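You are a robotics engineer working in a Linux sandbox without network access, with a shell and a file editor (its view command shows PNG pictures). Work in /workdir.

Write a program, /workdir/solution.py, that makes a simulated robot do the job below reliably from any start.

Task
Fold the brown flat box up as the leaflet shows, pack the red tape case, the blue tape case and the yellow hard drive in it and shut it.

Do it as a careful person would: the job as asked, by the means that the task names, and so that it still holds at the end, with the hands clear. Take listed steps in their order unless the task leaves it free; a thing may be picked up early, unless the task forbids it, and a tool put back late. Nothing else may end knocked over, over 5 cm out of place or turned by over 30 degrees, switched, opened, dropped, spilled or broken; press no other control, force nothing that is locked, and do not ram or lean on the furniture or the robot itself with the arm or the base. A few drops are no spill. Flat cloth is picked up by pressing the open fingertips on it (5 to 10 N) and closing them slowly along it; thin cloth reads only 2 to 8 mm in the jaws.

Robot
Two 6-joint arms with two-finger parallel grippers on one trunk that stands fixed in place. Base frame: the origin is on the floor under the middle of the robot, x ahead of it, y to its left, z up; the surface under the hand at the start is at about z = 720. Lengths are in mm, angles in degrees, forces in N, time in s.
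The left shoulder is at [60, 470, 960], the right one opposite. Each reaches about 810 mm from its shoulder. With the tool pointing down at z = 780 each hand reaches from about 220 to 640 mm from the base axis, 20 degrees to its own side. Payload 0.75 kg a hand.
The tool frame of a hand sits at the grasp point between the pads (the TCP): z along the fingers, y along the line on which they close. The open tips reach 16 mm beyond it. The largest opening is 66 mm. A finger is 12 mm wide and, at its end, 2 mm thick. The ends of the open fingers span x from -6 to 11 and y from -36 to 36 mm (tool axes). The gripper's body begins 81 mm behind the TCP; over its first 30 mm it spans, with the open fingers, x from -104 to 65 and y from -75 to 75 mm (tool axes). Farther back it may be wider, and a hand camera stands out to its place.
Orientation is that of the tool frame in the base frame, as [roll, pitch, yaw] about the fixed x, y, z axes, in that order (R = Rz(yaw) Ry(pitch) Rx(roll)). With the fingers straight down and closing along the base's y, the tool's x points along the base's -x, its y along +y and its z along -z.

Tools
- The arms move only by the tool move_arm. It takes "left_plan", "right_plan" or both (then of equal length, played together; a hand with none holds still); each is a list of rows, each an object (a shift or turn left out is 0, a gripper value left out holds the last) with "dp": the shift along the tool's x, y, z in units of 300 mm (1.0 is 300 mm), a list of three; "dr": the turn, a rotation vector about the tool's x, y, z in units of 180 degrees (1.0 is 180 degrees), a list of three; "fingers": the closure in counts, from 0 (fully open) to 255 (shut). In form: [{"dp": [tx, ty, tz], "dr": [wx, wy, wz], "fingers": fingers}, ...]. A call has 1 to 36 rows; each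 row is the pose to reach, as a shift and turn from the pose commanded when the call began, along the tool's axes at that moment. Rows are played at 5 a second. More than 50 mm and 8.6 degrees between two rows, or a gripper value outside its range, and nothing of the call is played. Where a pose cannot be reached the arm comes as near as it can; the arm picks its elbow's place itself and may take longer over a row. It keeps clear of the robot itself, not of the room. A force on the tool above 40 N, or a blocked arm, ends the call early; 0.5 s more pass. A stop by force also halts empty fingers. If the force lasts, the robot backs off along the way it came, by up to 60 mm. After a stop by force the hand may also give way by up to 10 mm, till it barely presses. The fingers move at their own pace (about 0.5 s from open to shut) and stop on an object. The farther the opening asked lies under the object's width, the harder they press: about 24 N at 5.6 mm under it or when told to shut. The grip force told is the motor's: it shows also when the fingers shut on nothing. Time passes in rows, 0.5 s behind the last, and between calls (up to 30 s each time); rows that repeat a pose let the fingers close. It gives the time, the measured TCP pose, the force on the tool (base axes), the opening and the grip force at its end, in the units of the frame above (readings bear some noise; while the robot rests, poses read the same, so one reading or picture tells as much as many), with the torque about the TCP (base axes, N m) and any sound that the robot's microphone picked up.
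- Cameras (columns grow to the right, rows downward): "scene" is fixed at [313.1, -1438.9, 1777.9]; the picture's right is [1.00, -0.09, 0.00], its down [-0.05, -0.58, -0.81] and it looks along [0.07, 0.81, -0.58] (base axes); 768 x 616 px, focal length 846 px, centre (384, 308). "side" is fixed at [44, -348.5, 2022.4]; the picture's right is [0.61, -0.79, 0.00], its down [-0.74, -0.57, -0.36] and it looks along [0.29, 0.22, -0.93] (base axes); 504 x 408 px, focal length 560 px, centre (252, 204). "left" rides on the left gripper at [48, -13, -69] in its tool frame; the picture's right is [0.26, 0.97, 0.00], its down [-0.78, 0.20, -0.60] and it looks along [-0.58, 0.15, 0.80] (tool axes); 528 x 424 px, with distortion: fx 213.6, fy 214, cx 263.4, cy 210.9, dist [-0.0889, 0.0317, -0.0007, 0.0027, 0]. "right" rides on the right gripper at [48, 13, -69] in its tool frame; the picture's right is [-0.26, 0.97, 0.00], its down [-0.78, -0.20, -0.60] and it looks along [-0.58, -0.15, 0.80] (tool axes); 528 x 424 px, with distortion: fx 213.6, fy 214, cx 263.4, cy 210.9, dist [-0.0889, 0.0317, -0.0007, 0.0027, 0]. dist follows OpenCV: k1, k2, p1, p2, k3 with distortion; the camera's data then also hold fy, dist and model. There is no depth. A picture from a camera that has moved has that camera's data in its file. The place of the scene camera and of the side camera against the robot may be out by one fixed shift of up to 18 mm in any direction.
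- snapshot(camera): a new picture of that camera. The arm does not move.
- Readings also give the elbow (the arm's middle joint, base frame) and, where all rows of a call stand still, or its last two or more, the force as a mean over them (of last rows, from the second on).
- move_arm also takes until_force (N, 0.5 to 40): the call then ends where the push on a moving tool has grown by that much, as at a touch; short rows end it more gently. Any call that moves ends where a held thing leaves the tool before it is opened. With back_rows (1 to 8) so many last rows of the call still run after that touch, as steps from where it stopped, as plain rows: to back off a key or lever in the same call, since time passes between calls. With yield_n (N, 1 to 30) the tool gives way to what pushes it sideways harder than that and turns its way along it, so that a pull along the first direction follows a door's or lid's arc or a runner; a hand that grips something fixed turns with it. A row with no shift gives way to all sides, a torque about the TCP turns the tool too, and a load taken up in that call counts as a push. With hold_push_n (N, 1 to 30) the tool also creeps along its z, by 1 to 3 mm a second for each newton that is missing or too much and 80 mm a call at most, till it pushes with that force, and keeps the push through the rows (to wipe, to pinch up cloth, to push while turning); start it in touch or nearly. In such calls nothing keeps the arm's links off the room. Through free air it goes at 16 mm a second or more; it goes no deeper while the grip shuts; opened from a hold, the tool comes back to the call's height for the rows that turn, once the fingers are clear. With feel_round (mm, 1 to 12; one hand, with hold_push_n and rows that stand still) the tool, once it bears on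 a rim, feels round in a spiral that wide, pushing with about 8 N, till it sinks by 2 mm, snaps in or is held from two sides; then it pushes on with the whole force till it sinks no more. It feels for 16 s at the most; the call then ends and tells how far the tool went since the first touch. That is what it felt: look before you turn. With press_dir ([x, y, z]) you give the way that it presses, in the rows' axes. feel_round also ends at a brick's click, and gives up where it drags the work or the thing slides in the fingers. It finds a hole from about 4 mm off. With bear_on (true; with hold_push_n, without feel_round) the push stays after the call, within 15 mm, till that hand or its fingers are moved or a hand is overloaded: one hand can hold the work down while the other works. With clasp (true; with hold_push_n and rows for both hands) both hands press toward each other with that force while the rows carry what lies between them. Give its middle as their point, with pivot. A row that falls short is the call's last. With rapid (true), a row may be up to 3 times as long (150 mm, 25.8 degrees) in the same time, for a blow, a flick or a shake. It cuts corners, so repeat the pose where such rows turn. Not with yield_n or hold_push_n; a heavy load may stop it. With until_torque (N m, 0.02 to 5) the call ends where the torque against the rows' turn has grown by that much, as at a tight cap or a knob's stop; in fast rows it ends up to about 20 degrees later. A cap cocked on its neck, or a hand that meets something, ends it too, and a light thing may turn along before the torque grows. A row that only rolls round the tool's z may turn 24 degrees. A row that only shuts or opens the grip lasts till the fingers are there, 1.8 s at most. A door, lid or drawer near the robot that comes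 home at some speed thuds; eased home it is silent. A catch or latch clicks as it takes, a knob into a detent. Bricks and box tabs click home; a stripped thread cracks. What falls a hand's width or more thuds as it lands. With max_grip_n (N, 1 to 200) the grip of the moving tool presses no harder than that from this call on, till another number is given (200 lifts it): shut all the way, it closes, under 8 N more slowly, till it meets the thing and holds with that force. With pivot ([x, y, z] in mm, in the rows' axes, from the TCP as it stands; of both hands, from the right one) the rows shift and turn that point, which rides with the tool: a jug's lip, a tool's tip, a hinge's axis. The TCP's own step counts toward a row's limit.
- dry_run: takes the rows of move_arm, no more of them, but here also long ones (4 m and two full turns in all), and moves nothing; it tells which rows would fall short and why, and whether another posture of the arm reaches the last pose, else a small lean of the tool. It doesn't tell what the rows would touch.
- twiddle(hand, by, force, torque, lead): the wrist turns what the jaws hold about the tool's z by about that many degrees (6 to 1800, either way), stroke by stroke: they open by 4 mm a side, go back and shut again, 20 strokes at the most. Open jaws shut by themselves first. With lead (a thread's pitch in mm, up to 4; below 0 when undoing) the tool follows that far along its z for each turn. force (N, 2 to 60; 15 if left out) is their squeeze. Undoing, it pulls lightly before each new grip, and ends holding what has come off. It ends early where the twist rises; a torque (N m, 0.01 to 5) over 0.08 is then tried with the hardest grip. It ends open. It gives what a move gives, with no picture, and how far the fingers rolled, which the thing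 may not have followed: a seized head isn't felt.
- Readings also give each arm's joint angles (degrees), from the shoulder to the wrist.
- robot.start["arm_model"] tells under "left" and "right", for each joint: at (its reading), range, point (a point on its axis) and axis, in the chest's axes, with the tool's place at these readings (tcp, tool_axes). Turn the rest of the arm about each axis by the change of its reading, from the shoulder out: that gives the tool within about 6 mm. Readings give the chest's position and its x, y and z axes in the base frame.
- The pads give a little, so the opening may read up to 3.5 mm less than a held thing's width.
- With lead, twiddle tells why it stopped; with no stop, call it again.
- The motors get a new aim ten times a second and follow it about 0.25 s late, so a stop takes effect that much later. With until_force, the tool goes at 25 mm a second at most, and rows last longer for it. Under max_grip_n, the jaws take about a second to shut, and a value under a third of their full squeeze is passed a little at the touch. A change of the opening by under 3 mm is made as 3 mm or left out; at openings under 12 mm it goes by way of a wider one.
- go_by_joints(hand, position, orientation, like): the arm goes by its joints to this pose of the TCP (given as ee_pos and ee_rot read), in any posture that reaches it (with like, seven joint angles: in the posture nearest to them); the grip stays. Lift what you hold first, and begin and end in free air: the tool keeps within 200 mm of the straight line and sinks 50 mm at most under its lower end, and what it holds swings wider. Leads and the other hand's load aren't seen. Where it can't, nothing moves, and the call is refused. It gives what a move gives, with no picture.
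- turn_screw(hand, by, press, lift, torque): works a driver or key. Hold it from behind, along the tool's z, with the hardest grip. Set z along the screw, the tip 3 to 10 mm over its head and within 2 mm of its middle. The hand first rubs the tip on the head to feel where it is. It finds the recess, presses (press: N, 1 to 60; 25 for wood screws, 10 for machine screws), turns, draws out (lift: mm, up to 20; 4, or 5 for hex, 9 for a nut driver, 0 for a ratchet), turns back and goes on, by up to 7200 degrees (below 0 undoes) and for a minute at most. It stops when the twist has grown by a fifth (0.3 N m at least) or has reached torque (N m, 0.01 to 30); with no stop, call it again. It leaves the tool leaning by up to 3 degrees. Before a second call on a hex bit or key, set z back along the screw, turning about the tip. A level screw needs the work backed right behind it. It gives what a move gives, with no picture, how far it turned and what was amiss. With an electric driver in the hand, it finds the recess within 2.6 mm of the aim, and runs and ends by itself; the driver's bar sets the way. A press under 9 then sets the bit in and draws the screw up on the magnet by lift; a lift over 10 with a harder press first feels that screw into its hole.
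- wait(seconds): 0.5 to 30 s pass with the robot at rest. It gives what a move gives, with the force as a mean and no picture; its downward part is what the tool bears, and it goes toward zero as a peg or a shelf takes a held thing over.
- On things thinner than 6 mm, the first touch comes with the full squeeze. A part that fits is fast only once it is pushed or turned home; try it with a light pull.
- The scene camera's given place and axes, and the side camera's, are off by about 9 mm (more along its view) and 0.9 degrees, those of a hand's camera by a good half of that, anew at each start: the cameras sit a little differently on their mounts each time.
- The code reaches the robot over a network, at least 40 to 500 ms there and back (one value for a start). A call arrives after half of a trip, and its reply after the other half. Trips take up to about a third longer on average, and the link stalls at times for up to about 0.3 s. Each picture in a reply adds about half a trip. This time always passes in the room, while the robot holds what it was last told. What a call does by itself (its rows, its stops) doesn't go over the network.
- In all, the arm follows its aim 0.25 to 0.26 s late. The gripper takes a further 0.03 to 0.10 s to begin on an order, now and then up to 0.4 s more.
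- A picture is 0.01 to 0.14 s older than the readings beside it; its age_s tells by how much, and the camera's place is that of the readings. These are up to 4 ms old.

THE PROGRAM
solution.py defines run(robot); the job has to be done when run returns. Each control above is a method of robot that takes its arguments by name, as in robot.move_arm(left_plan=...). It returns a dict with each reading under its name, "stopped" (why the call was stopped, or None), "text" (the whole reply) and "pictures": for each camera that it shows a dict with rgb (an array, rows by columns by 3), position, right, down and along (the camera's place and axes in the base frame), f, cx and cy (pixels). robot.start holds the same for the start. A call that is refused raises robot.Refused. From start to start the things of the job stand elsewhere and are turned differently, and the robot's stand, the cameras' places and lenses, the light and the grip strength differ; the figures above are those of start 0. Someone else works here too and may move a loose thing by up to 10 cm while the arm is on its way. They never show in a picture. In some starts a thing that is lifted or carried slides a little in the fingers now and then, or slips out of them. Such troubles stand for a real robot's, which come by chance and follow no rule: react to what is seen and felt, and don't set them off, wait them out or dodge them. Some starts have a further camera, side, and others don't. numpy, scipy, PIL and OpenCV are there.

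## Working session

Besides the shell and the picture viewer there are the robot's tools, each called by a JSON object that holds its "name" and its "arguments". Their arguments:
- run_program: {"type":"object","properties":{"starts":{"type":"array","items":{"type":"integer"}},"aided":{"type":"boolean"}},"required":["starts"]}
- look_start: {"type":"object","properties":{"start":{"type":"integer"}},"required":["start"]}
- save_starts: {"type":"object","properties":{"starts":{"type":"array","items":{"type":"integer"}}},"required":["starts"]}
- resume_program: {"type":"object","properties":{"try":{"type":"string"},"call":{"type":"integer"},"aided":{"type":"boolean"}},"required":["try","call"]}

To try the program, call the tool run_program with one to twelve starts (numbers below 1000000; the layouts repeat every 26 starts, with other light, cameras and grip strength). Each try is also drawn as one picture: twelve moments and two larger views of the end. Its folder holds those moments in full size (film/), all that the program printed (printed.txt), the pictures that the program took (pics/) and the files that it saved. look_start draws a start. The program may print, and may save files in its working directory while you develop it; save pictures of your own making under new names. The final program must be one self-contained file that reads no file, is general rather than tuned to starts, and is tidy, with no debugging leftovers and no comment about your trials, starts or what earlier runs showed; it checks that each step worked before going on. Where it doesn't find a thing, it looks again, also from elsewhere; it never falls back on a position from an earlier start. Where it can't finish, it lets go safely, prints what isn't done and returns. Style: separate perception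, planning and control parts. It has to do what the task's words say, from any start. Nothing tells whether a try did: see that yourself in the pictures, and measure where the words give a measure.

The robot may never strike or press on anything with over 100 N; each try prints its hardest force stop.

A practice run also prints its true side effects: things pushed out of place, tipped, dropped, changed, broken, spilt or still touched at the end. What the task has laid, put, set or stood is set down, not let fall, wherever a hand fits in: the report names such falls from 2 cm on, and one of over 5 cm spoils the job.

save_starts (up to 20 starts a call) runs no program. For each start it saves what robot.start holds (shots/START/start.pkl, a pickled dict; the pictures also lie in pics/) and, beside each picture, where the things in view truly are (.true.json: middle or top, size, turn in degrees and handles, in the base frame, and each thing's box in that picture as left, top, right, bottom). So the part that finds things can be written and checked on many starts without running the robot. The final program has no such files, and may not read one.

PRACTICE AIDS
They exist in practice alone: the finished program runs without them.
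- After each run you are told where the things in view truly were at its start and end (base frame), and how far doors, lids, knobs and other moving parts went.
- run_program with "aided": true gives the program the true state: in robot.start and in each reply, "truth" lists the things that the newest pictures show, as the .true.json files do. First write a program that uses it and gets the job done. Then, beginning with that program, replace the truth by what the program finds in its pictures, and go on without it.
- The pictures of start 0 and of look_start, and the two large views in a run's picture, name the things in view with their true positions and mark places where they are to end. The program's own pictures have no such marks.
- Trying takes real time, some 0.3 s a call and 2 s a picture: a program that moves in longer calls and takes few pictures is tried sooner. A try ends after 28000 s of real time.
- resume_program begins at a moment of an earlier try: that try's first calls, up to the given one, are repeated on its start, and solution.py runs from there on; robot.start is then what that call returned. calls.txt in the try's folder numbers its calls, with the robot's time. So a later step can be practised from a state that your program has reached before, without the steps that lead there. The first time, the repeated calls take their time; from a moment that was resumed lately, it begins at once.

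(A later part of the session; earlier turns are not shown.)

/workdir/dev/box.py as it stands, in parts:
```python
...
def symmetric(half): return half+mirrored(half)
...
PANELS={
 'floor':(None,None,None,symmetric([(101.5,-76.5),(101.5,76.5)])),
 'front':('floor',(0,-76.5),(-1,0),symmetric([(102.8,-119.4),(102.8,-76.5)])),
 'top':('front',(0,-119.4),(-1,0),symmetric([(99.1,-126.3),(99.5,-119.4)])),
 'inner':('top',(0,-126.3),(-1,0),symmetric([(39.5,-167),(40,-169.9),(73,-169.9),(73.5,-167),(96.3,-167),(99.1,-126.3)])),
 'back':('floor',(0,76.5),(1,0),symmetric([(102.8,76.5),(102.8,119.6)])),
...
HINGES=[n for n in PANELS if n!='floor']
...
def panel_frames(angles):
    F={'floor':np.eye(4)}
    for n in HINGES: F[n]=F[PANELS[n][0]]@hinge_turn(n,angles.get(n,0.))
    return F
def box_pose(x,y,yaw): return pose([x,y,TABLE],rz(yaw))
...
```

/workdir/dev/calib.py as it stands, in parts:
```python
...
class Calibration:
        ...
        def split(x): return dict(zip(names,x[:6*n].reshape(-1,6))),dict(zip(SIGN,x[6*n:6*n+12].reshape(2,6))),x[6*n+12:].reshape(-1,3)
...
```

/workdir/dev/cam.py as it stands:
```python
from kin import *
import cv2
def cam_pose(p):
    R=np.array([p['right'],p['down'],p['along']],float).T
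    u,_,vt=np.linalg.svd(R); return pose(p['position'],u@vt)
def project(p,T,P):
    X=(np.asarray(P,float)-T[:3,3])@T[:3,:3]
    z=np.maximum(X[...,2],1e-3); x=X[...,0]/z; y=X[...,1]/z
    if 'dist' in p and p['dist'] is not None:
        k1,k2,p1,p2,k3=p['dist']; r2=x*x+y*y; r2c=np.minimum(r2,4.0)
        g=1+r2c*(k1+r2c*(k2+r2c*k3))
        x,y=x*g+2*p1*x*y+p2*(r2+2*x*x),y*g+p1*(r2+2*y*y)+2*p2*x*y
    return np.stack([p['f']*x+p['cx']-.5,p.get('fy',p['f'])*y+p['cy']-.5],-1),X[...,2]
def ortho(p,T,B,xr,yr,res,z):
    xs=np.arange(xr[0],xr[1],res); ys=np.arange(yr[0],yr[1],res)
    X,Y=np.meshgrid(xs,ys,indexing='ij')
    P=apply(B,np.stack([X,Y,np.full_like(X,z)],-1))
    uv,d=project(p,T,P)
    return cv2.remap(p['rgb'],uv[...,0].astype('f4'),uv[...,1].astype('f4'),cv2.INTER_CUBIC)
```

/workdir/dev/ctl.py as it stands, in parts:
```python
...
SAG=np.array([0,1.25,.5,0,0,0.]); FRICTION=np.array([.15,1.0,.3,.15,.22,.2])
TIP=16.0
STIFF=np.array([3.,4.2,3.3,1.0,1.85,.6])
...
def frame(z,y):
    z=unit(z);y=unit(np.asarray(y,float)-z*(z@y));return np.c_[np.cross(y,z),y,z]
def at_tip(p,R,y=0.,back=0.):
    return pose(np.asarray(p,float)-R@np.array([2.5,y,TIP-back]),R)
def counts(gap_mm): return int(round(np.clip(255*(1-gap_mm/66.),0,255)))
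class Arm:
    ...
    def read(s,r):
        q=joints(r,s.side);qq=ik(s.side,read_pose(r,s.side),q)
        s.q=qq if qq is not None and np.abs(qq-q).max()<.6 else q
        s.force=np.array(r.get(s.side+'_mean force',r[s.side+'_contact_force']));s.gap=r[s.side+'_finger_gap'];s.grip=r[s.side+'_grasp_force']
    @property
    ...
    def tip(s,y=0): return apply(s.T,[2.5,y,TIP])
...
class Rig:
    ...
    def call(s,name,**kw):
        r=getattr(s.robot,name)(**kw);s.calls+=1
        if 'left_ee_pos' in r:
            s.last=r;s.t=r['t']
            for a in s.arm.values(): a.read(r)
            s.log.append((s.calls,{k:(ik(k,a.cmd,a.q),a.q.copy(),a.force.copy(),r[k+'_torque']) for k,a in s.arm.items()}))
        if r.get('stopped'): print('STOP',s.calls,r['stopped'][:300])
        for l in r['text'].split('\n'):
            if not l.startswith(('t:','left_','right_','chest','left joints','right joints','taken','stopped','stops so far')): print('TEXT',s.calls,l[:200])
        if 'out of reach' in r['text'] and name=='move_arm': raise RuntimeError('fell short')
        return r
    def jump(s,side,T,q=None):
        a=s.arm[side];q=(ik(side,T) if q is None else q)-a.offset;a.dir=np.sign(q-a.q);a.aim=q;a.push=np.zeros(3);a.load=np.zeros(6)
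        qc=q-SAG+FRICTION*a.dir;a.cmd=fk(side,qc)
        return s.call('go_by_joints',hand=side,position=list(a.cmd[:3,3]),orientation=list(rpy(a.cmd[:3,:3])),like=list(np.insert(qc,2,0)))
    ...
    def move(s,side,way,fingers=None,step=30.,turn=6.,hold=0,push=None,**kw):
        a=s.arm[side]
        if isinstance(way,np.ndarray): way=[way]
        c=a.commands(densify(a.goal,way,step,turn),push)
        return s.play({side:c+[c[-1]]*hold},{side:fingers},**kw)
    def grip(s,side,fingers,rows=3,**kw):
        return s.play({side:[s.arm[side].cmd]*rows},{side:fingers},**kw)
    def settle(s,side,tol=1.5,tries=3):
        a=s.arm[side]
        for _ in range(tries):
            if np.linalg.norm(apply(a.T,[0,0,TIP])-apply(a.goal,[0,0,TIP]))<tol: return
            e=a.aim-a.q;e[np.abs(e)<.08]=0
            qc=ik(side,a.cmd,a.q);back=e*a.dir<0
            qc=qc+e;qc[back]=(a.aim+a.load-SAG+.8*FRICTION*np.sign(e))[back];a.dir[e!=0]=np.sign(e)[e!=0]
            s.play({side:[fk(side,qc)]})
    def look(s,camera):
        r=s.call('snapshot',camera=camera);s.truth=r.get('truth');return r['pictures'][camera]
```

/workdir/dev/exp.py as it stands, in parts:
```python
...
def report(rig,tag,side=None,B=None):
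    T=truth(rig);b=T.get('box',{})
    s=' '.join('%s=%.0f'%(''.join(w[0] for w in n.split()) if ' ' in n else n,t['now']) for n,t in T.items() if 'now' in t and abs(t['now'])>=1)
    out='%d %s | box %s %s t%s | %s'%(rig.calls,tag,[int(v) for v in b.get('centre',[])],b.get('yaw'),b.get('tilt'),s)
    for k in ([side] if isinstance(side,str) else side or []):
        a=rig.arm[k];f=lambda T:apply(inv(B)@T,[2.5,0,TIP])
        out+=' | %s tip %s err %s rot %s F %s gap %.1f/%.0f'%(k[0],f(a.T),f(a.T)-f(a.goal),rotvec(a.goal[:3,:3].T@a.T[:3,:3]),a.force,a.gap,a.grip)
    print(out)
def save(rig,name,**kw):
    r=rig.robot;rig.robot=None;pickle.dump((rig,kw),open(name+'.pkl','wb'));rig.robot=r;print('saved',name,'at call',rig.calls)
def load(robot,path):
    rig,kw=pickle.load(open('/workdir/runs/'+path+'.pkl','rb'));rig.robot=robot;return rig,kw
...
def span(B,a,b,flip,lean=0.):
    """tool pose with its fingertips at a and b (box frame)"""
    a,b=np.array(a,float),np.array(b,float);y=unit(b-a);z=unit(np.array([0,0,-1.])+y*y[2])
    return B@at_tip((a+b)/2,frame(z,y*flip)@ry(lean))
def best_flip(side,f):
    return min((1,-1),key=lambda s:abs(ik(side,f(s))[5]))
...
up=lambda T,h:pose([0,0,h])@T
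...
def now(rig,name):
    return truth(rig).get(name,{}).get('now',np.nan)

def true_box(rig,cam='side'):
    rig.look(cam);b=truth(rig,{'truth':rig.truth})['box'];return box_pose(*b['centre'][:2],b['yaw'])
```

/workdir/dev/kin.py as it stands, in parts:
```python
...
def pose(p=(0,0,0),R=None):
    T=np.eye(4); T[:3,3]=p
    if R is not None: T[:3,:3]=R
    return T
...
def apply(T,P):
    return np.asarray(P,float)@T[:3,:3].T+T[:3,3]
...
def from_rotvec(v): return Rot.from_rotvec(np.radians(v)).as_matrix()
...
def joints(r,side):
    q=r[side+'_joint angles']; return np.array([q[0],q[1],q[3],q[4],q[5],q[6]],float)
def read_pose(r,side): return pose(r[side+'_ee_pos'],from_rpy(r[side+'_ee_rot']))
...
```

```bash
cd /workdir
cat > dev/layouts.py <<'EOF'
import json,glob,numpy as np
def layout(n):
    T={}
    for f in glob.glob('/workdir/shots/%d/pics/*.true.json'%n):
        d=json.load(open(f))
        for t in (d if isinstance(d,list) else [v for v in d.values() if isinstance(v,list) and v and isinstance(v[0],dict)][0]): T[t['name']]=t
    return T
if __name__=='__main__':
    from box import *
    for n in range(26):
        T=layout(n);b=T['brown flat box'];B=box_pose(*b['centre'][:2],b['yaw']);w=T.get('small work board') or T['blue tape case']
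        W=box_pose(*w['centre'][:2],w['yaw']);C=apply(inv(B)@W,[[sx*70,sy*130,0] for sx in (1,-1) for sy in (1,-1)])
        d=lambda k,p:np.linalg.norm((np.array(p)[:2]-SHOULDER[k][:2]))
        it=[T[k]['centre'] for k in ('red tape case','blue tape case','yellow hard drive') if k in T]
        print(n,'box',b['centre'][:2],(b['yaw']%360)-180,'board',w['centre'][:2],w['yaw'],'nearest y %.0f'%C[:,1].max(),'| L,R floor %.0f %.0f front %.0f %.0f'%(d('left',b['centre']),d('right',b['centre']),d('left',apply(B,[0,-120,0])),d('right',apply(B,[0,-120,0]))),'items L',[int(d('left',p)) for p in it],'R',[int(d('right',p)) for p in it])
EOF
cd dev; python3 layouts.py; python3 -c "import mujoco;print(mujoco.__version__)"; nproc; free -g | head -2
```

```text
0 box [446.0, -185.0] -1.0 board [435.0, 192.0] 160.0 nearest y -231 | L,R floor 760 480 front 661 561 items L [497, 466, 450] R [677, 760, 845]
1 box [421.0, -96.0] -6.0 board [398.0, 281.0] 25.0 nearest y -225 | L,R floor 671 520 front 582 619 items L [323, 387, 458] R [881, 823, 770]
2 box [514.0, -208.0] 8.0 board [498.0, 166.0] -40.0 nearest y -234 | L,R floor 816 524 front 710 580 items L [546, 533, 531] R [857, 772, 687]
3 box [396.0, -86.0] -15.0 board [498.0, 284.0] 68.0 nearest y -298 | L,R floor 650 510 front 573 620 items L [391, 475, 560] R [863, 871, 887]
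4 box [410.0, -228.0] -22.0 board [301.0, 90.0] 11.0 nearest y -107 | L,R floor 781 426 front 707 530 items L [372, 449, 529] R [681, 609, 540]
5 box [481.0, -235.0] -26.0 board [405.0, 170.0] -158.0 nearest y -192 | L,R floor 821 482 front 762 585 items L [534, 457, 383] R [675, 727, 783]
6 box [449.0, -180.0] -9.0 board [384.0, 161.0] -129.0 nearest y -201 | L,R floor 758 485 front 670 577 items L [532, 447, 363] R [696, 709, 731]
7 box [438.0, -79.0] 5.0 board [364.0, 223.0] -106.0 nearest y -195 | L,R floor 667 544 front 565 629 items L [471, 391, 315] R [773, 756, 749]
8 box [451.0, -119.0] 2.0 board [402.0, 225.0] -114.0 nearest y -226 | L,R floor 707 525 front 608 609 items L [504, 420, 338] R [782, 774, 776]
9 box [410.0, -17.0] 9.0 board [356.0, 306.0] 142.0 nearest y -188 | L,R floor 600 572 front 495 661 items L [335, 338, 362] R [750, 830, 912]
10 box [404.0, -102.0] -14.0 board [366.0, 239.0] -114.0 nearest y -230 | L,R floor 667 504 front 589 611 items L [467, 383, 301] R [775, 772, 778]
11 box [420.0, -126.0] -25.0 board [358.0, 161.0] 72.0 nearest y -149 | L,R floor 696 498 front 637 611 items L [357, 429, 505] R [692, 697, 713]
12 box [440.0, -154.0] -4.0 board [315.0, 155.0] 149.0 nearest y -152 | L,R floor 731 494 front 637 584 items L [441, 405, 384] R [590, 675, 759]
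13 box [444.0, -167.0] 8.0 board [557.0, 186.0] 100.0 nearest y -259 | L,R floor 744 489 front 635 559 items L [509, 572, 639] R [763, 823, 886]
14 box [405.0, -250.0] -30.0 board [384.0, 89.0] -118.0 nearest y -209 | L,R floor 798 409 front 737 519 items L [580, 500, 423] R [654, 646, 647]
15 box [462.0, -174.0] 9.0 board [418.0, 149.0] 176.0 nearest y -183 | L,R floor 759 499 front 650 565 items L [535, 480, 433] R [639, 715, 792]
16 box [397.0, -71.0] -7.0 board [464.0, 240.0] 113.0 nearest y -191 | L,R floor 637 522 front 549 626 items L [418, 464, 520] R [751, 816, 885]
17 box [400.0, -77.0] 2.0 board [521.0, 272.0] 28.0 nearest y -197 | L,R floor 644 520 front 543 613 items L [438, 501, 570] R [919, 873, 834]
18 box [491.0, -222.0] -16.0 board [435.0, 157.0] 35.0 nearest y -213 | L,R floor 815 497 front 740 589 items L [407, 488, 570] R [769, 730, 699]
19 box [489.0, -257.0] 11.0 board [510.0, 73.0] -92.0 nearest y -222 | L,R floor 844 479 front 732 524 items L [667, 600, 537] R [760, 705, 656]
20 box [404.0, -31.0] 1.0 board [374.0, 319.0] -177.0 nearest y -218 | L,R floor 608 558 front 512 655 items L [396, 348, 315] R [772, 849, 927]
21 box [463.0, -100.0] 4.0 board [497.0, 214.0] 11.0 nearest y -173 | L,R floor 698 547 front 599 629 items L [454, 506, 566] R [874, 811, 751]
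22 box [468.0, -128.0] 7.0 board [428.0, 230.0] 24.0 nearest y -215 | L,R floor 724 532 front 620 606 items L [371, 439, 512] R [846, 790, 740]
23 box [413.0, -169.0] -13.0 board [362.0, 172.0] 178.0 nearest y -180 | L,R floor 730 464 front 646 565 items L [485, 424, 372] R [632, 709, 788]
24 box [390.0, -127.0] -29.0 board [347.0, 173.0] -109.0 nearest y -150 | L,R floor 682 476 front 627 593 items L [490, 413, 339] R [717, 704, 702]
25 box [446.0, -188.0] -21.0 board [367.0, 132.0] -91.0 nearest y -160 | L,R floor 763 478 front 694 582 items L [518, 456, 403] R [716, 675, 642]
3.10.0
2
               total        used        free      shared  buff/cache   available
Mem:               3           0           3           0           0           3
```

```bash
cd /workdir
cat > dev/emu.py <<'EOF'
"""My own rough physics model of box and arms, with the robot's call interface (design aid only)."""
import mujoco
from clear import *
from ctl import SAG,FRICTION,STIFF,slerp
def fmt(a): return ' '.join('%.6g'%v for v in np.ravel(a))
def crease_len(n):
    _,pt,ax,poly=PANELS[n];poly=np.array(poly,float);ax=np.array(ax,float);nr=np.array([-ax[1],ax[0]])
    on=poly[np.abs((poly-pt)@nr)<1]@ax;return on.max()-on.min()
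def xml(place,mu,mut,kc,items):
    meshes=[];M=1e-3
    def panel(n,origin):
        par,pt,ax,poly=PANELS[n];o=np.array([0,0,0.]) if par is None else np.array([pt[0],pt[1],1.5])
        poly=np.array(poly,float)
        if n=='inner': poly=np.array(symmetric([(96.3,-167),(99.1,-126.3)]))
        V=np.array([[x,y,z] for x,y in poly for z in (0,3)])-o;meshes.append('<mesh name="%s" vertex="%s"/>'%(n,fmt(V*M)))
        if par is None: s='<body name="floor" pos="%s" euler="0 0 %g"><freejoint name="box"/>'%(fmt(np.array([place[0],place[1],720])*M),place[2])
        else:
            k=kc*crease_len(n)*M*57.3
            s='<body name="%s" pos="%s"><joint name="%s" axis="%g %g 0" stiffness="%g" damping="%g" armature="2e-5" range="-90 178"/>'%(n,fmt((o-origin)*M),n,ax[0],ax[1],k,k*.03)
        s+='<geom type="mesh" mesh="%s" density="170" contype="1" conaffinity="3" friction="%g"/>'%(n,mut)
        return s+''.join(panel(c,o) for c,v in PANELS.items() if v[0]==n)+'</body>'
    box=panel('floor',np.zeros(3));arms='';act='';eq=''
    for sg in (1,-1):
        V=[(x,sg*y,16-b) for b,lo,hi in((0,-3.5,8.5),(66,-27,29)) for x in(lo,hi) for y in(.05*b,min(1.6+.42*b,26))]
        meshes.append('<mesh name="f%d" vertex="%s"/>'%(sg,fmt(np.array(V)*M)))
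    for side,s in SIGN.items():
        J=lambda i,ax:'<joint name="%s%d" axis="%s" frictionloss="%g" damping="%g" armature="%g" solreffriction=".004 1" solimpfriction=".99 .999 .001"/>'%(side,i,fmt(ax),FRICTION[i]*STIFF[i],STIFF[i]*57.3*.08,STIFF[i]*.05)
        I='<inertial pos="0 0 0" mass=".2" diaginertia="1e-3 1e-3 1e-3"/>';G='contype="2" conaffinity="0" priority="1" friction="%g" condim="4"'%mu
        F=''.join('<body name="%sf%d" gravcomp="1"><inertial pos="0 0 0" mass=".1" diaginertia="1e-4 1e-4 1e-4"/><joint name="%sf%d" type="slide" axis="0 %d 0" range="-.0003 .034" damping="200" armature="1"/><geom name="%sf%d" type="mesh" mesh="f%d" %s/></body>'%(side,g,side,g,g,side,g,g,G) for g in(1,-1))
        hand='<geom name="%srail" type="box" size=".02 .075 .0135" pos="0 0 -.0865" %s/><geom name="%sbracket" type="box" size=".04 .023 .02" pos="-.076 0 -.12" %s/><geom name="%scam" type="box" size=".013 .013 .011" pos=".052 %g -.075" %s/>'%(side,G,side,G,side,.013*s,G)
        arms+='<body pos="%s" gravcomp="1">%s%s%s<body pos=".06 0 .3" gravcomp="1">%s%s<body pos="0 0 .3" gravcomp="1">%s%s%s%s<body name="%stool" pos="0 0 .1998" gravcomp="1">%s%s%s</body></body></body></body>'%(fmt(SHOULDER[side]*M),I,J(0,[0,0,s]),J(1,[0,1,0]),I,J(2,[0,1,0]),I,J(3,[0,0,s]),J(4,[0,1,0]),J(5,[0,0,s]),side,I,hand,F)
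        act+=''.join('<position joint="%s%d" kp="%g"/>'%(side,i,STIFF[i]*57.3) for i in range(6))+'<position joint="%sf1" kp="17000" forcelimited="true" forcerange="-66 66"/>'%side
        eq+='<joint joint1="%sf1" joint2="%sf-1" solref=".003 1" solimp=".99 .999 .001"/>'%(side,side)
    its=''.join('<body name="item%d" pos="%s" euler="0 0 %g"><freejoint/><geom type="box" size="%s" mass=".07" contype="1" conaffinity="3" friction="%g"/></body>'%(i,fmt(np.array(p)*M),yaw,fmt(np.array(sz)*M/2),mut) for i,(p,yaw,sz) in enumerate(items))
    return '<mujoco><compiler angle="degree"/><option timestep=".001" integrator="implicitfast" cone="elliptic" impratio="10" noslip_iterations="2"/><default><geom solref=".003 1" solimp=".97 .995 .001"/></default><asset>%s</asset><worldbody><geom name="table" type="plane" size="2 2 .1" pos="0 0 .72" contype="1" conaffinity="3" friction="%g"/>%s%s%s</worldbody><actuator>%s</actuator><equality>%s</equality></mujoco>'%(''.join(meshes),mut,box,its,arms,act,eq)
class Emu:
    class Refused(Exception): pass
    def __init__(s,place=(420,-150,180),mu=.9,mut=.4,kc=.045,angles=None,items=(),park=None):
        s.m=mujoco.MjModel.from_xml_string(xml(place,mu,mut,kc,items));s.d=mujoco.MjData(s.m)
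        s.adr={n:s.m.joint(n).qposadr[0] for n in HINGES};s.ha=np.array(list(s.adr.values()));s.rho=np.zeros(len(s.ha))
        s.qa={k:np.array([s.m.joint(k+str(i)).qposadr[0] for i in range(6)]) for k in SIGN};s.u={k:7*i for i,k in enumerate(SIGN)}
        s.cmd={};s.qc={};s.qf={};s.want={k:66. for k in SIGN};s.fg={k:66. for k in SIGN};s.limit={k:33. for k in SIGN};s.frames=[];s.film=False;s.latched=False;s.peak=0
        for i,n in enumerate(HINGES): s.rho[i]=(angles or {}).get(n,0);s.d.qpos[s.ha[i]]=np.radians(s.rho[i])
        for k in SIGN:
            s.put(k,ik(k,pose([300,-SIGN[k]*400,1000],np.diag([-1.,1,-1]))))
            for g in(1,-1): s.d.qpos[s.m.joint('%sf%d'%(k,g)).qposadr[0]]=.033
        s.run(.3);s.start=s.reply()
    def put(s,k,q): s.cmd[k]=fk(k,q);s.qc[k]=q.copy();s.qf[k]=q.copy();s.d.qpos[s.qa[k]]=np.radians(q+SAG)
    def angles(s): return dict(zip(HINGES,np.degrees(s.d.qpos[s.ha])))
    def B(s): b=s.d.body('floor');return pose(b.xpos*1e3,b.xmat.reshape(3,3))
    def gap(s,k): return sum(s.d.qpos[s.m.joint('%sf%d'%(k,g)).qposadr[0]] for g in(1,-1))*1e3
    def force(s,k):
        F=np.zeros(3);f=np.zeros(6)
        for i,c in enumerate(s.d.contact):
            for g,sg in((c.geom1,-1),(c.geom2,1)):
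                if s.m.geom(g).name.startswith(k): mujoco.mj_contactForce(s.m,s.d,i,f);F+=sg*c.frame.reshape(3,3).T@f[:3]
        return F
    def run(s,t,to=None):
        n=int(round(t/.02));q0={k:v.copy() for k,v in s.qc.items()}
        for i in range(n):
            for k in SIGN:
                if to and k in to: s.qc[k]=q0[k]+(to[k]-q0[k])*(i+1)/n
                s.qf[k]+=(s.qc[k]-s.qf[k])*.13;s.fg[k]+=np.clip(s.want[k]-s.fg[k],-2.6,2.6)*.4
                s.d.ctrl[s.u[k]:s.u[k]+6]=np.radians(s.qf[k]+SAG);s.d.ctrl[s.u[k]+6]=(s.fg[k]-(6 if s.want[k]<.1 else 0))/2e3
                s.m.actuator_forcerange[s.u[k]+6]=[-2*s.limit[k],66]
            th=np.degrees(s.d.qpos[s.ha]);e=th-s.rho
            s.rho=np.clip(s.rho,np.minimum(.62*th-9,th),np.maximum(.62*th+9+np.maximum(0,.38*th),th))
            s.rho+=np.maximum(.62*th-2-s.rho,0)*.02/9*(e>15)
            s.m.qpos_spring[s.ha]=np.radians(s.rho)
            a=s.angles()
            if not s.latched and abs(a['front']-90)<6 and a['top']+a['inner']>172:
                s.latched=True
            if s.latched:
                for h in('front','top','inner'): s.m.qpos_spring[s.adr[h]]=np.pi/2;s.m.jnt_stiffness[s.m.joint(h).id]=8.
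            mujoco.mj_step(s.m,s.d,20)
            if s.film and int(round(s.d.time/.02))%10==0: s.frames.append((s.d.time,s.d.geom_xpos.copy(),s.d.geom_xmat.copy(),s.angles()))
        s.peak=max(s.peak,*(np.linalg.norm(s.force(k)) for k in SIGN))
    def reply(s,stopped=None):
        r={'t':s.d.time,'stopped':stopped,'text':'','pictures':{}}
        for k in SIGN:
            q=np.degrees(s.d.qpos[s.qa[k]]);T=fk(k,q)
            r.update({k+'_ee_pos':T[:3,3],k+'_ee_rot':rpy(T[:3,:3]),k+'_joint angles':np.insert(q,2,0),k+'_contact_force':s.force(k),k+'_torque':np.zeros(3),k+'_finger_gap':s.gap(k),k+'_grasp_force':abs(s.d.actuator_force[s.u[k]+6])/2})
        B=s.B();r['truth']=[{'name':'box','centre':list(B[:3,3]+[0,0,1.5]),'yaw':round(rpy(B[:3,:3])[2],1),'tilt':int(np.degrees(np.arccos(min(1,B[2,2]))))}]+[{'name':n,'now':v} for n,v in s.angles().items()]
        return r
    def move_arm(s,left_plan=None,right_plan=None,max_grip_n=None,**kw):
        plans={k:p for k,p in(('left',left_plan),('right',right_plan)) if p};base={k:s.cmd[k] for k in plans}
        for k in plans:
            if max_grip_n: s.limit[k]=min(33,max_grip_n)
        for i in range(len(list(plans.values())[0])):
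            to={}
            for k,p in plans.items():
                row=p[i];s.cmd[k]=base[k]@pose(np.array(row['dp'])*300,from_rotvec(np.array(row['dr'])*180));to[k]=ik(k,s.cmd[k],s.qc[k])
                if 'fingers' in row: s.want[k]=66*(1-row['fingers']/255)
            s.run(.2,to)
            for k in plans:
                if np.linalg.norm(s.force(k))>40:
                    for k in plans: q=np.degrees(s.d.qpos[s.qa[k]]);s.qc[k]=q;s.cmd[k]=fk(k,q)
                    s.run(.5);return s.reply('force limit in row %d'%(i+1))
        s.run(.9);return s.reply()
    def go_by_joints(s,hand,position,orientation,like):
        q=np.delete(like,2);s.cmd[hand]=fk(hand,q);s.run(1.,{hand:q});s.run(.8);return s.reply()
    def wait(s,seconds): s.run(seconds);return s.reply()
    def snapshot(s,camera): return {'stopped':None,'text':'','truth':s.reply()['truth'],'pictures':{camera:None}}
    def draw(s,name,view,centre,n=12,scale=2.,size=(330,290),frames=None,cols=4,only=None):
        """view: rows right, up of the picture, in the base frame."""
        frames=frames or s.frames;view=np.array(view,float);tiles=[]
        for i in np.linspace(0,len(frames)-1,n).round().astype(int):
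            t,X,Rm,a=frames[i];im=np.full((size[1],size[0],3),255,'u1');px=lambda P:(((P-centre)@view.T*[1,-1]*scale+np.array(size)/2)*16).astype('i4')
            if abs(view[1][2])>.9: y=px(np.array([[0,0,720.]]))[0,1]//16;cv2.line(im,(0,y),(size[0],y),(150,150,150))
            for g in range(1,s.m.ngeom):
                nm=s.m.geom(g).name or s.m.body(s.m.geom_bodyid[g]).name;hand=nm.startswith(('left','right'))
                if only and not hand and not nm.startswith(only): continue
                if s.m.geom_dataid[g]>=0: m=s.m.geom_dataid[g];V=s.m.mesh_vert[s.m.mesh_vertadr[m]:s.m.mesh_vertadr[m]+s.m.mesh_vertnum[m]]
                else: V=np.array([[x,y,z] for x in(-1,1) for y in(-1,1) for z in(-1,1)])*s.m.geom_size[g]
                cv2.polylines(im,[cv2.convexHull(px((V@Rm[g].reshape(3,3).T+X[g])*1e3))],True,(200,0,0) if hand else (0,140,0) if 'ear' in nm else (0,0,200) if 'wing' in nm else (20,70,130),1,cv2.LINE_AA,4)
            cv2.putText(im,'%.1f '%t+' '.join('%s%.0f'%(k[:2]+k[-1]*(k[-1] in'RL'),v) for k,v in a.items() if abs(v)>3 and (not only or k.startswith(only)))[:50],(2,12),0,.36,(0,0,0));cv2.rectangle(im,(0,0),(size[0]-1,size[1]-1),(0,0,0));tiles.append(im)
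        cv2.imwrite('/workdir/viz/'+name+'.png',np.vstack([np.hstack(tiles[i:i+cols]) for i in range(0,n,cols)]))
EOF
cat > dev/e1.py <<'EOF'
from exp import *
from emu import Emu
import time
def roll_pose(B,a,th,h,flip):
    E=np.array([101.5+43.5*np.cos(np.radians(th))+1.5*np.sin(np.radians(th)),0,1.5+43.5*np.sin(np.radians(th))-1.5*np.cos(np.radians(th))]);d=E-a;L=np.linalg.norm(d)
    phi=np.arctan2(d[2],d[0])-np.arcsin(h/L);g=np.sqrt(L*L-h*h)-.078*h
    return span(B,a,a+g*np.array([np.cos(phi),0,np.sin(phi)]),flip),np.degrees(phi),g
t0=time.time();robot=Emu((400,-77,-178));robot.film=True;rig=Rig(robot);R='right';A=rig.arm[R];th0=0
for cycle in range(4):
        B=true_box(rig)
        a=np.array([89,0,3.]);b=np.array([150,0,0. if th0<5 else 3.])
        flip=best_flip(R,lambda s:span(B,a,b,s));T=span(B,a,b,flip)
        if cycle==0: rig.jump(R,up(T,100))
        rig.move(R,up(T,100),fingers=counts(61),push=[0,0,0],max_grip_n=200)
        h=max(0,43.5*np.sin(np.radians(th0))-3)
        if cycle: b[0]=min(150,101.5+43.5*np.cos(np.radians(th0))+7)
        T=span(B,a,b,flip)
        rig.move(R,[up(T,50),up(T,8)],step=20,fingers=counts(b[0]-a[0]));rig.settle(R)
        rig.move(R,[up(T,4),T],step=3);rig.move(R,[T]*2,push=[0,0,-12])
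        rig.grip(R,255,rows=6,max_grip_n=10);report(rig,'shut',R,B)
        th1=now(rig,'sideR')
        if th1>70: break
        a[0]=roll_pose(B,a,th0,h,flip)[2]-A.gap+89
        for tgt in (20,35,45):
            way=[]
            for th in np.arange(th1+3,140,3):
                U,phi,g=roll_pose(B,a,th,h,flip)
                if phi>tgt: break
                way.append(U);th1=th
            if way: rig.move(R,way,turn=4,hold=1)
            report(rig,'roll %d'%th1,R,B)
        rig.move(R,up(A.goal,12),push=[0,0,0]);rig.move(R,up(A.goal,30),fingers=counts(61),max_grip_n=200);report(rig,'rest',R,B)
        th0=now(rig,'sideR')
print(time.time()-t0,rig.t)
EOF
cd dev; python3 e1.py
```

```text
TEXT 1 
TEXT 2 
TEXT 3 
TEXT 4 
TEXT 5 
TEXT 6 
TEXT 7 
7 shut | box [397, -76, 721] -177.8 t0 |  | r tip [119.4   0.6   1.5] err [-0.1  0.6 -0. ] rot [ 0.1  0.1 -0.2] F [-1.  -1.6 18.8] gap 55.2/10
TEXT 8 
8 roll 27 | box [398, -75, 721] -178.0 t0 | sideR=26 | r tip [120.8  -1.   11.2] err [ 5.4 -1.  -0.3] rot [-0.7  0.1  0.1] F [-3.8  1.3 10.2] gap 47.1/10
TEXT 9 
9 roll 45 | box [401, -75, 721] -177.8 t0 | sideR=35 | r tip [118.5  -0.8  15.4] err [ 6.9 -0.8 -1.7] rot [-0.7  0.5 -0.2] F [-4.7 -0.4 11.4] gap 41.3/10
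TEXT 10 
10 roll 57 | box [403, -74, 721] -177.7 t0 | sideR=45 | r tip [113.5  -1.4  18.3] err [ 5.3 -1.4 -1.8] rot [-0.5  0.4 -0.1] F [-3.3  1.6 10. ] gap 41.1/10
TEXT 11 
TEXT 12 
12 rest | box [405, -75, 721] -177.6 t0 | sideR=19 | r tip [108.1  -0.   62.1] err [-0. -0. -0.] rot [ 0. -0.  0.] F [0. 0. 0.] gap 56.5/3
TEXT 13 
TEXT 14 
TEXT 15 
TEXT 16 
TEXT 17 
TEXT 18 
18 shut | box [404, -74, 721] -177.6 t0 | sideR=19 | r tip [117.8   0.2   2.7] err [-1.5  0.2 -0.3] rot [ 0.4 -0.  -0. ] F [-0.1  0.6 18.1] gap 52.4/10
TEXT 19 
19 roll 43 | box [406, -74, 721] -177.7 t0 | sideR=40 | r tip [119.4  -0.1  10.2] err [ 6.  -0.1 -0.9] rot [-0.7  0.4  0. ] F [-3.9 -0.3 12.5] gap 39.9/10
TEXT 20 
20 roll 61 | box [407, -73, 721] -177.4 t0 | sideR=55 | r tip [116.3  -0.3  15. ] err [ 6.8 -0.3 -1. ] rot [-0.8  0.6 -0.2] F [-4.6 -0.3 11.4] gap 39.3/10
TEXT 21 
21 roll 73 | box [408, -73, 721] -177.5 t0 | sideR=65 | r tip [112.3  -1.   17.6] err [ 6.1 -1.  -0.8] rot [-0.7  0.6 -0.1] F [-4.8 -0.4 12.3] gap 38.9/10
TEXT 22 
TEXT 23 
23 rest | box [425, -74, 721] -178.4 t0 | sideR=47 | r tip [105.6   0.3  60.4] err [-0.5  0.3 -0. ] rot [ 0.  -0.1  0.1] F [0. 0. 0.] gap 56.5/3
TEXT 24 
TEXT 25 
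TEXT 26 
TEXT 27 
TEXT 28 
TEXT 29 
29 shut | box [422, -75, 721] -178.3 t0 | sideR=84 | r tip [106.2   2.2   2.8] err [-7.4  2.2 -0.2] rot [ 0.8 -0.1 -0.1] F [ 5.5  0.5 16. ] gap 4.5/10
11.266050100326538 48.19999999997837
```

```bash
cd /workdir/dev; python3 - <<'EOF'
s=open('emu.py').read()
s=s.replace("-2.6,2.6)*.4","-2.6,2.6)").replace('timestep=".001"','timestep=".002"').replace('mj_step(s.m,s.d,20)','mj_step(s.m,s.d,10)').replace('solref=".003 1"','solref=".005 1"').replace('solreffriction=".004 1"','solreffriction=".005 1"').replace('damping="200"','damping="100"')
open('emu.py','w').write(s)
s=open('ctl.py').read()
s=s.replace("if not l.startswith(","if l and not l.startswith(")
open('ctl.py','w').write(s)
EOF
cat > skills.py <<'EOF'
from exp import *
def crease_frame(B,name,along=0.):
    """Frame on a crease at table level: x out over the flap, y along the crease, z up."""
    _,point,axis,_=PANELS[name];y=-np.array([axis[0],axis[1],0.]);x=np.cross(y,[0,0,1])
    return B@pose(np.array([point[0],point[1],0.])+np.abs(y)*along,np.c_[x,y,[0,0,1.]])
def jaws(C,inner,tilt,gap,flip,lean=0.):
    """Tool pose with its inner fingertip at (x, z) of a crease frame, its body tilted inward."""
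    c,s=np.cos(np.radians(tilt)),np.sin(np.radians(tilt));y=np.array([c,0,s])
    mid=np.array([inner[0],0,inner[1]+6*abs(np.sin(np.radians(lean)))])+y*gap/2
    return C@at_tip(mid,frame([s,0,-c],y*flip)@ry(lean*flip))
def between(C,a,b,flip,lean=0.):
    d=np.subtract(b,a);return jaws(C,a,np.degrees(np.arctan2(d[1],d[0])),np.hypot(*d),flip,lean)
def arc(r,angle,out=0.):
    """Point of a flap at radius r, lying 'out' beyond its middle plane on the outer side."""
    c,s=np.cos(np.radians(angle)),np.sin(np.radians(angle));return np.array([r*c+out*s,CARD/2+r*s-out*c])
def land(rig,side,T,gap,press,height=55):
    rig.move(side,up(T,height),fingers=counts(gap),max_grip_n=200);rig.move(side,up(T,8),step=20);rig.settle(side)
    rig.move(side,[up(T,4),T],step=3)
    if press: rig.move(side,[T]*2,push=[0,0,-press])
def lift_flap(rig,side,C,L,flip,lean=0.,D=10.,top=44,squeeze=10,press=13):
    A=rig.arm[side];a=np.array([-D,CARD]);land(rig,side,between(C,a,[L+5,0],flip,lean),L+5+D,press)
    rig.grip(side,255,rows=4,max_grip_n=squeeze);report(rig,'shut',side,C)
    a[0]=L-A.gap;C=C@pose([apply(inv(C)@A.T,[2.5,0,TIP])[0]+A.gap/2-L,0,0])
    rig.move(side,[between(C,a,arc(L,th,1.5),flip,lean) for th in np.linspace(0,top,12)[1:]],turn=5,push=[0,0,-press-4]);report(rig,'roll',side,C)
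    return C,a
def set_down_flap(rig,side,C,a,L,flip,lean=0.,top=44,rest=19):
    A=rig.arm[side]
    rig.move(side,[between(C,a,arc(L,th,1.5),flip,lean) for th in np.linspace(top,rest,5)[1:]],turn=6,push=[0,0,-6])
    rig.move(side,up(A.goal,12),fingers=counts(min(A.gap+12,66)),push=[0,0,0],max_grip_n=200);rig.move(side,up(A.goal,45));report(rig,'rest',side,C)
def stand_flap(rig,side,C,L,rest,flip,lean=0.,over=35,squeeze=20,hold=4):
    A=rig.arm[side];e=arc(L,rest,1.5);gap=e[0]+12;z=CARD+.5
    land(rig,side,jaws(C,[-5,z],0,gap,flip,lean),gap,0)
    rig.grip(side,255,rows=3,max_grip_n=squeeze);report(rig,'shut',side,C)
    h=e[1]-z;way=[]
    for th in np.linspace(rest,90,14)[1:]:
        e=arc(L,th,1.5);g=h/np.tan(np.radians(th))+3;way.append(jaws(C,[e[0]-g,e[1]-h-2],0,g,flip,lean))
    rig.move(side,way,hold=1);report(rig,'stood',side,C)
    T=A.goal;H=lambda t:C@pose([0,0,1.5],ry(-t))@pose([0,0,-1.5])@inv(C)@T
    rig.move(side,[H(t) for t in np.linspace(0,over,7)[1:]],turn=6,push=[0,0,-4],hold=hold,max_grip_n=200);report(rig,'over',side,C)
    rig.move(side,[H(t) for t in np.linspace(over,-8,7)[1:]],turn=8,push=[0,0,0])
    rig.move(side,up(A.goal,2),fingers=counts(40),hold=1);rig.move(side,up(A.goal,45));report(rig,'rest',side,C)
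def flatten_flap(rig,side,C,L,rest,flip,lean=0.,end=165,press=16,hold=10):
    A=rig.arm[side];e=arc(L,rest,1.5);D=min(L+5,61-e[0]);a=np.array([-D,CARD]);r=min(L-12,D-14)
    land(rig,side,jaws(C,a,0,65,flip,lean),65,press)
    b0=np.array([e[0]+2,CARD]);B=[b0+(arc(r,100,1.5)-b0)*t for t in np.linspace(0,1,7)[1:]]+[arc(r,th,1.5) for th in np.linspace(100,end,10)[1:]]
    G=[np.hypot(*(b-a)) for b in B]
    rig.move(side,[between(C,a,b,flip,lean) for b in B],fingers=[counts(g-2.5) for g in G],turn=9,hold=hold);report(rig,'flat',side,C)
    rig.move(side,[between(C,a,b,flip,lean) for b in B[::-2]][:5],fingers=[counts(g) for g in G[::-2]][:5],turn=9,push=[0,0,-8]);report(rig,'back',side,C)
    rig.move(side,up(A.goal,12),fingers=counts(62),push=[0,0,0]);rig.move(side,up(A.goal,45));report(rig,'rest',side,C)
EOF
cat > e1.py <<'EOF'
from skills import *
from emu import Emu
import time
t0=time.time();robot=Emu((420,-150,-178));robot.film=True;rig=Rig(robot);R='right';A=rig.arm[R];name='sideR';L=43.5
C=crease_frame(true_box(rig),name);C0=C;flip=best_flip(R,lambda s:jaws(C,[0,3],0,50,s));rig.jump(R,up(jaws(C,[0,3],0,50,flip),100))
C,a=lift_flap(rig,R,C,L,flip);set_down_flap(rig,R,C,a,L,flip)
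robot.frames=[]
stand_flap(rig,R,crease_frame(true_box(rig),name),L,now(rig,name),flip)
flatten_flap(rig,R,crease_frame(true_box(rig),name),L,now(rig,name),flip)
print(time.time()-t0,rig.t,robot.peak)
robot.draw('a',[C0[:3,0],[0,0,1]],apply(C0,[-10,0,55]),n=20,cols=5,size=(280,260),only=('floor','sideR'))
EOF
python3 e1.py
```

```text
7 shut | box [416, -149, 721] -177.9 t0 |  | r tip [20.5  0.2  1.4] err [ 1.2  0.2 -0.1] rot [-0.   0.1 -0. ] F [-4.9 -3.9 25.4] gap 52.0/10
8 roll | box [404, -152, 721] -177.1 t0 | sideR=16 | r tip [15.   6.2  4. ] err [  3.1   6.2 -12.8] rot [-0.3  1.1  0.5] F [0.6 0.5 1.9] gap -1.3/10
11 rest | box [401, -150, 721] -177.1 t0 | sideR=17 | r tip [16.5 -0.  65.6] err [ 0. -0. -0.] rot [ 0. -0. -0.] F [0. 0. 0.] gap 10.6/0
16 shut | box [399, -149, 721] -177.0 t0 | sideR=19 | r tip [23.7 -0.5  3.5] err [ 1.6 -0.5  0. ] rot [-0.1  0.1 -0.1] F [-5.1 -2.9 19.4] gap 37.9/20
17 stood | box [408, -148, 724] -176.8 t1 | sideR=78 sideL=2 wingL=1 | r tip [-2.  -0.6 35.1] err [-2.  -0.6  1.2] rot [ 0.3 -0.1 -0.2] F [-0.5  0.5  0.9] gap 4.2/20
18 over | box [408, -151, 723] -177.2 t1 | sideR=121 sideL=1 wingL=1 | r tip [-19.9   0.9  26.2] err [-1.4  0.9 -1.8] rot [0.2 0.  0.1] F [-0.1  0.5  1.4] gap 2.4/33
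21 rest | box [405, -151, 721] -177.6 t0 | sideR=67 | r tip [ 4.5 -0.  80.5] err [ 0. -0. -0.] rot [ 0. -0. -0.] F [0. 0. 0.] gap 40.1/0
27 flat | box [405, -149, 721] -178.1 t0 | sideR=144 fearR=-7 bearR=-7 | r tip [-28.5  -2.2  13.9] err [ 6.6 -2.2  7.2] rot [-1.2  0.1 -0.1] F [-6.  -3.  27.7] gap 16.6/9
28 back | box [406, -148, 721] -178.1 t0 | sideR=109 | r tip [-23.8  -2.5  17.4] err [ 1.2 -2.5  1.2] rot [-0.1 -0.2 -0. ] F [-0.9  1.4  8.9] gap 45.2/3
30 rest | box [411, -147, 721] -177.9 t0 | sideR=82 | r tip [-23.   -2.1  73.4] err [ 1.9 -2.1  0.2] rot [-0.1  0.  -0.2] F [0. 0. 0.] gap 62.1/0
5.547943830490112 50.700000000016 32.96095655564597
```

View /workdir/viz/a.png

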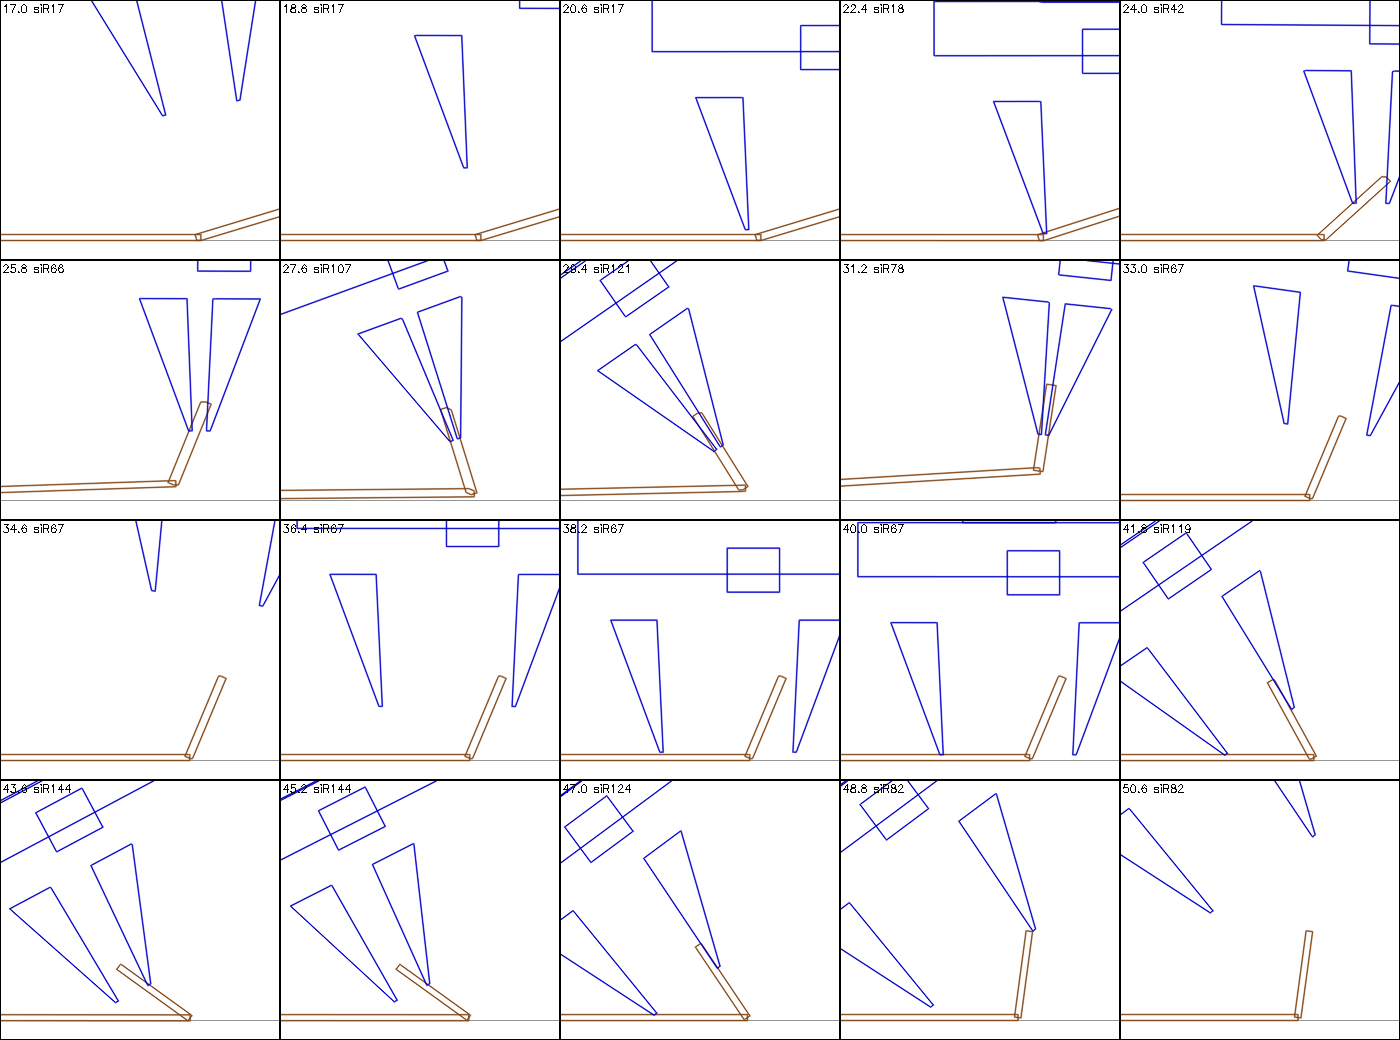

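```bash
cd /workdir/dev; python3 - <<'EOF'
s=open('exp.py').read()
i=s.index('def true_box')
s=s[:i]+'''NAMES={'right side':'sideR','left side':'sideL','right front ear':'fearR','left front ear':'fearL','right back ear':'bearR','left back ear':'bearL','front wall':'front','wall top':'top','inner wall':'inner','back wall':'back','lid':'lid','lid flap':'tuck','right lid wing':'wingR','left lid wing':'wingL'}
KNOWN={}
def truth(rig,r=None):
    r=r or rig.last
    for t in r.get('truth') or []:
        n=t['name'].replace('brown flat box ','').replace('brown flat ','');KNOWN[NAMES.get(n,n)]=t
    return {NAMES.get(n,n):t for t in r.get('truth') or [] for n in [t['name'].replace('brown flat box ','').replace('brown flat ','')]}
def true_angles(rig): truth(rig);return {n:KNOWN[n]['now'] for n in HINGES if n in KNOWN}
def hinge_mid(n):
    _,pt,ax,poly=PANELS[n];poly=np.array(poly,float);ax=np.abs(ax);on=poly[np.abs((poly-pt)@ax[::-1])<1]@ax
    return np.r_[np.array(pt)*ax[::-1]+ax*(on.max()+on.min())/2,1.5]
def true_box(rig,cam='side'):
    if cam: rig.look(cam);T=truth(rig,{'truth':rig.truth})
    else: T=truth(rig)
    b=T['box'];x=np.array([*b['centre'][:2],b['yaw']]);F=panel_frames({n:KNOWN[n]['now'] for n in HINGES if n in KNOWN})
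    ns=[n for n in HINGES if 'pivot' in T.get(n,{}) and 'wing' not in n and 'ear' not in n]
    if len(ns)>2:
        P=np.array([apply(F[n],hinge_mid(n)) for n in ns]+[[0,0,1.5]]);Q=np.array([T[n]['pivot'] for n in ns]+[b['centre']])
        x=least_squares(lambda x:(apply(box_pose(*x),P)-Q)[:,:2].ravel(),x).x
    return box_pose(*x)
def now(rig,name): return true_angles(rig).get(name,np.nan)
'''
s=s.replace("''.join(w[0] for w in n.split()) if ' ' in n else n","n").replace("abs(t['now'])>=1","abs(t['now'])>=2.5")
open('exp.py','w').write(s)
EOF
cat > ../solution.py <<'EOF'
import sys; sys.path.insert(0,'/workdir/dev')
from skills import *
@guard
def run(robot):
    rig,kw=load(robot,'007_start17/cal');cal=kw['cal'];R='right';A=rig.arm[R]
    for name,L,along in (('sideR',43.5,0),('sideL',43.5,30),('wingR',35.6,205),('wingL',35.6,205),('tuck',36.7,0)):
        print('---',name);cf=lambda:crease_frame(true_box(rig),name,along)
        C=cf();flip=best_flip(R,lambda s:jaws(C,[0,3],0,50,s));rig.jump(R,up(jaws(C,[0,3],0,50,flip),90))
        C,a=lift_flap(rig,R,C,L,flip);set_down_flap(rig,R,C,a,L,flip)
        if now(rig,name)<10: continue
        stand_flap(rig,R,cf(),L,now(rig,name),flip)
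        if now(rig,name)<40: continue
        flatten_flap(rig,R,cf(),L,now(rig,name),flip)
        save(rig,name,cal=cal)
EOF
```

```text
(no output)
```

{"name": "resume_program", "arguments": {"try": "007_start17", "call": 34, "aided": true}}

```text
start 17: the program ran to its end; ended at 104 s after 37 calls; force stops 0; side effects: none; picture: runs/016_start17/film.png
truly, at the start (base frame, mm): brown flat box middle [400.0, -77.0, 721.0], turned -178.0 degrees; red tape case middle [481.0, 347.0, 740.0], turned 28.0 degrees; brown flat box inside top [400.0, -79.0, 723.0], turned -178.0 degrees; blue tape case middle [521.0, 272.0, 740.0], turned 28.0 degrees; yellow hard drive middle [561.0, 197.0, 740.0], turned 28.0 degrees; brown flat box right side middle [277.0, -81.0, 721.0], turned to 0.0 degrees (shut 90.0, open 0.0); brown flat box right front ear middle [274.0, 19.0, 721.0], turned to -0.0 degrees (shut 90.0, open 0.0); brown flat box right back ear middle [280.0, -178.0, 721.0], turned to 0.0 degrees (shut 90.0, open 0.0); brown flat box front wall middle [397.0, 21.0, 721.0], turned to -0.0 degrees (shut 90.0, open 0.0); brown flat box wall top middle [397.0, 46.0, 721.0], turned to -0.0 degrees (shut 90.0, open 0.0); brown flat box back wall middle [403.0, -176.0, 721.0], turned to -0.0 degrees (shut 90.0, open 0.0); brown flat box inner wall middle [396.0, 70.0, 721.0], turned to 0.0 degrees (shut 90.0, open 0.0); brown flat box right lid wing middle [293.0, -275.0, 721.0], turned to 0.0 degrees (shut 90.0, open 0.0); brown flat box lid middle [406.0, -269.0, 721.0], turned to 0.0 degrees (shut 90.0, open 0.0); brown flat box left side middle [523.0, -74.0, 721.0], turned to 0.0 degrees (shut 90.0, open 0.0); small work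 board middle [521.0, 272.0, 726.0], turned 28.0 degrees
truly, at the end (base frame, mm): brown flat box middle [416.0, -73.0, 721.0], turned -179.0 degrees; red tape case middle [481.0, 347.0, 740.0], turned 28.0 degrees; brown flat box inside top [416.0, -75.0, 723.0], turned -179.0 degrees; blue tape case middle [521.0, 272.0, 740.0], turned 28.0 degrees; yellow hard drive middle [561.0, 197.0, 740.0], turned 28.0 degrees; brown flat box right side middle [311.0, -74.0, 743.0], turned to 81.3 degrees (shut 90.0, open 0.0); brown flat box right back ear middle [309.0, -171.0, 742.0], turned to -6.9 degrees (shut 90.0, open 0.0); brown flat box right front ear middle [307.0, 26.0, 742.0], turned to -6.7 degrees (shut 90.0, open 0.0); brown flat box back wall middle [417.0, -171.0, 722.0], turned to 0.0 degrees (shut 90.0, open 0.0); brown flat box front wall middle [415.0, 25.0, 722.0], turned to 0.3 degrees (shut 90.0, open 0.0); brown flat box wall top middle [415.0, 50.0, 722.0], turned to -0.0 degrees (shut 90.0, open 0.0); brown flat box inner wall middle [414.0, 75.0, 722.0], turned to -0.0 degrees (shut 90.0, open 0.0); brown flat box right lid wing middle [305.0, -268.0, 722.0], turned to 0.1 degrees (shut 90.0, open 0.0); brown flat box left side middle [539.0, -72.0, 722.0], turned to 1.2 degrees (shut 90.0, open 0.0); brown flat box lid middle [418.0, -264.0, 722.0], turned to -0.0 degrees (shut 90.0, open 0.0); brown flat box left back ear middle [540.0, -169.0, 722.0], turned to 0.5 degrees (shut 90.0, open 0.0)
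truly, parts that move: brown flat box right side turns from 90 (shut) to 0 (open) degrees: 0 at the start, 0 to 145.9 on the way, 81.3 at the end; brown flat box right front ear turns from 90 (shut) to 0 (open) degrees: -0 at the start, -20.9 to -0 on the way, -6.7 at the end; brown flat box right back ear turns from 90 (shut) to 0 (open) degrees: 0 at the start, -21.2 to 0.1 on the way, -6.9 at the end; brown flat box front wall turns from 90 (shut) to 0 (open) degrees: -0 at the start, -0 to 0.3 on the way, 0.3 at the end; brown flat box wall top turns from 90 (shut) to 0 (open) degrees: -0 at the start, -0 to -0 on the way, -0 at the end; brown flat box back wall turns from 90 (shut) to 0 (open) degrees: -0 at the start, -0 to 0.1 on the way, 0 at the end; brown flat box inner wall turns from 90 (shut) to 0 (open) degrees: 0 at the start, 0 to 0 on the way, -0 at the end; brown flat box right lid wing turns from 90 (shut) to 0 (open) degrees: 0 at the start, 0 to 0.1 on the way, 0.1 at the end
```

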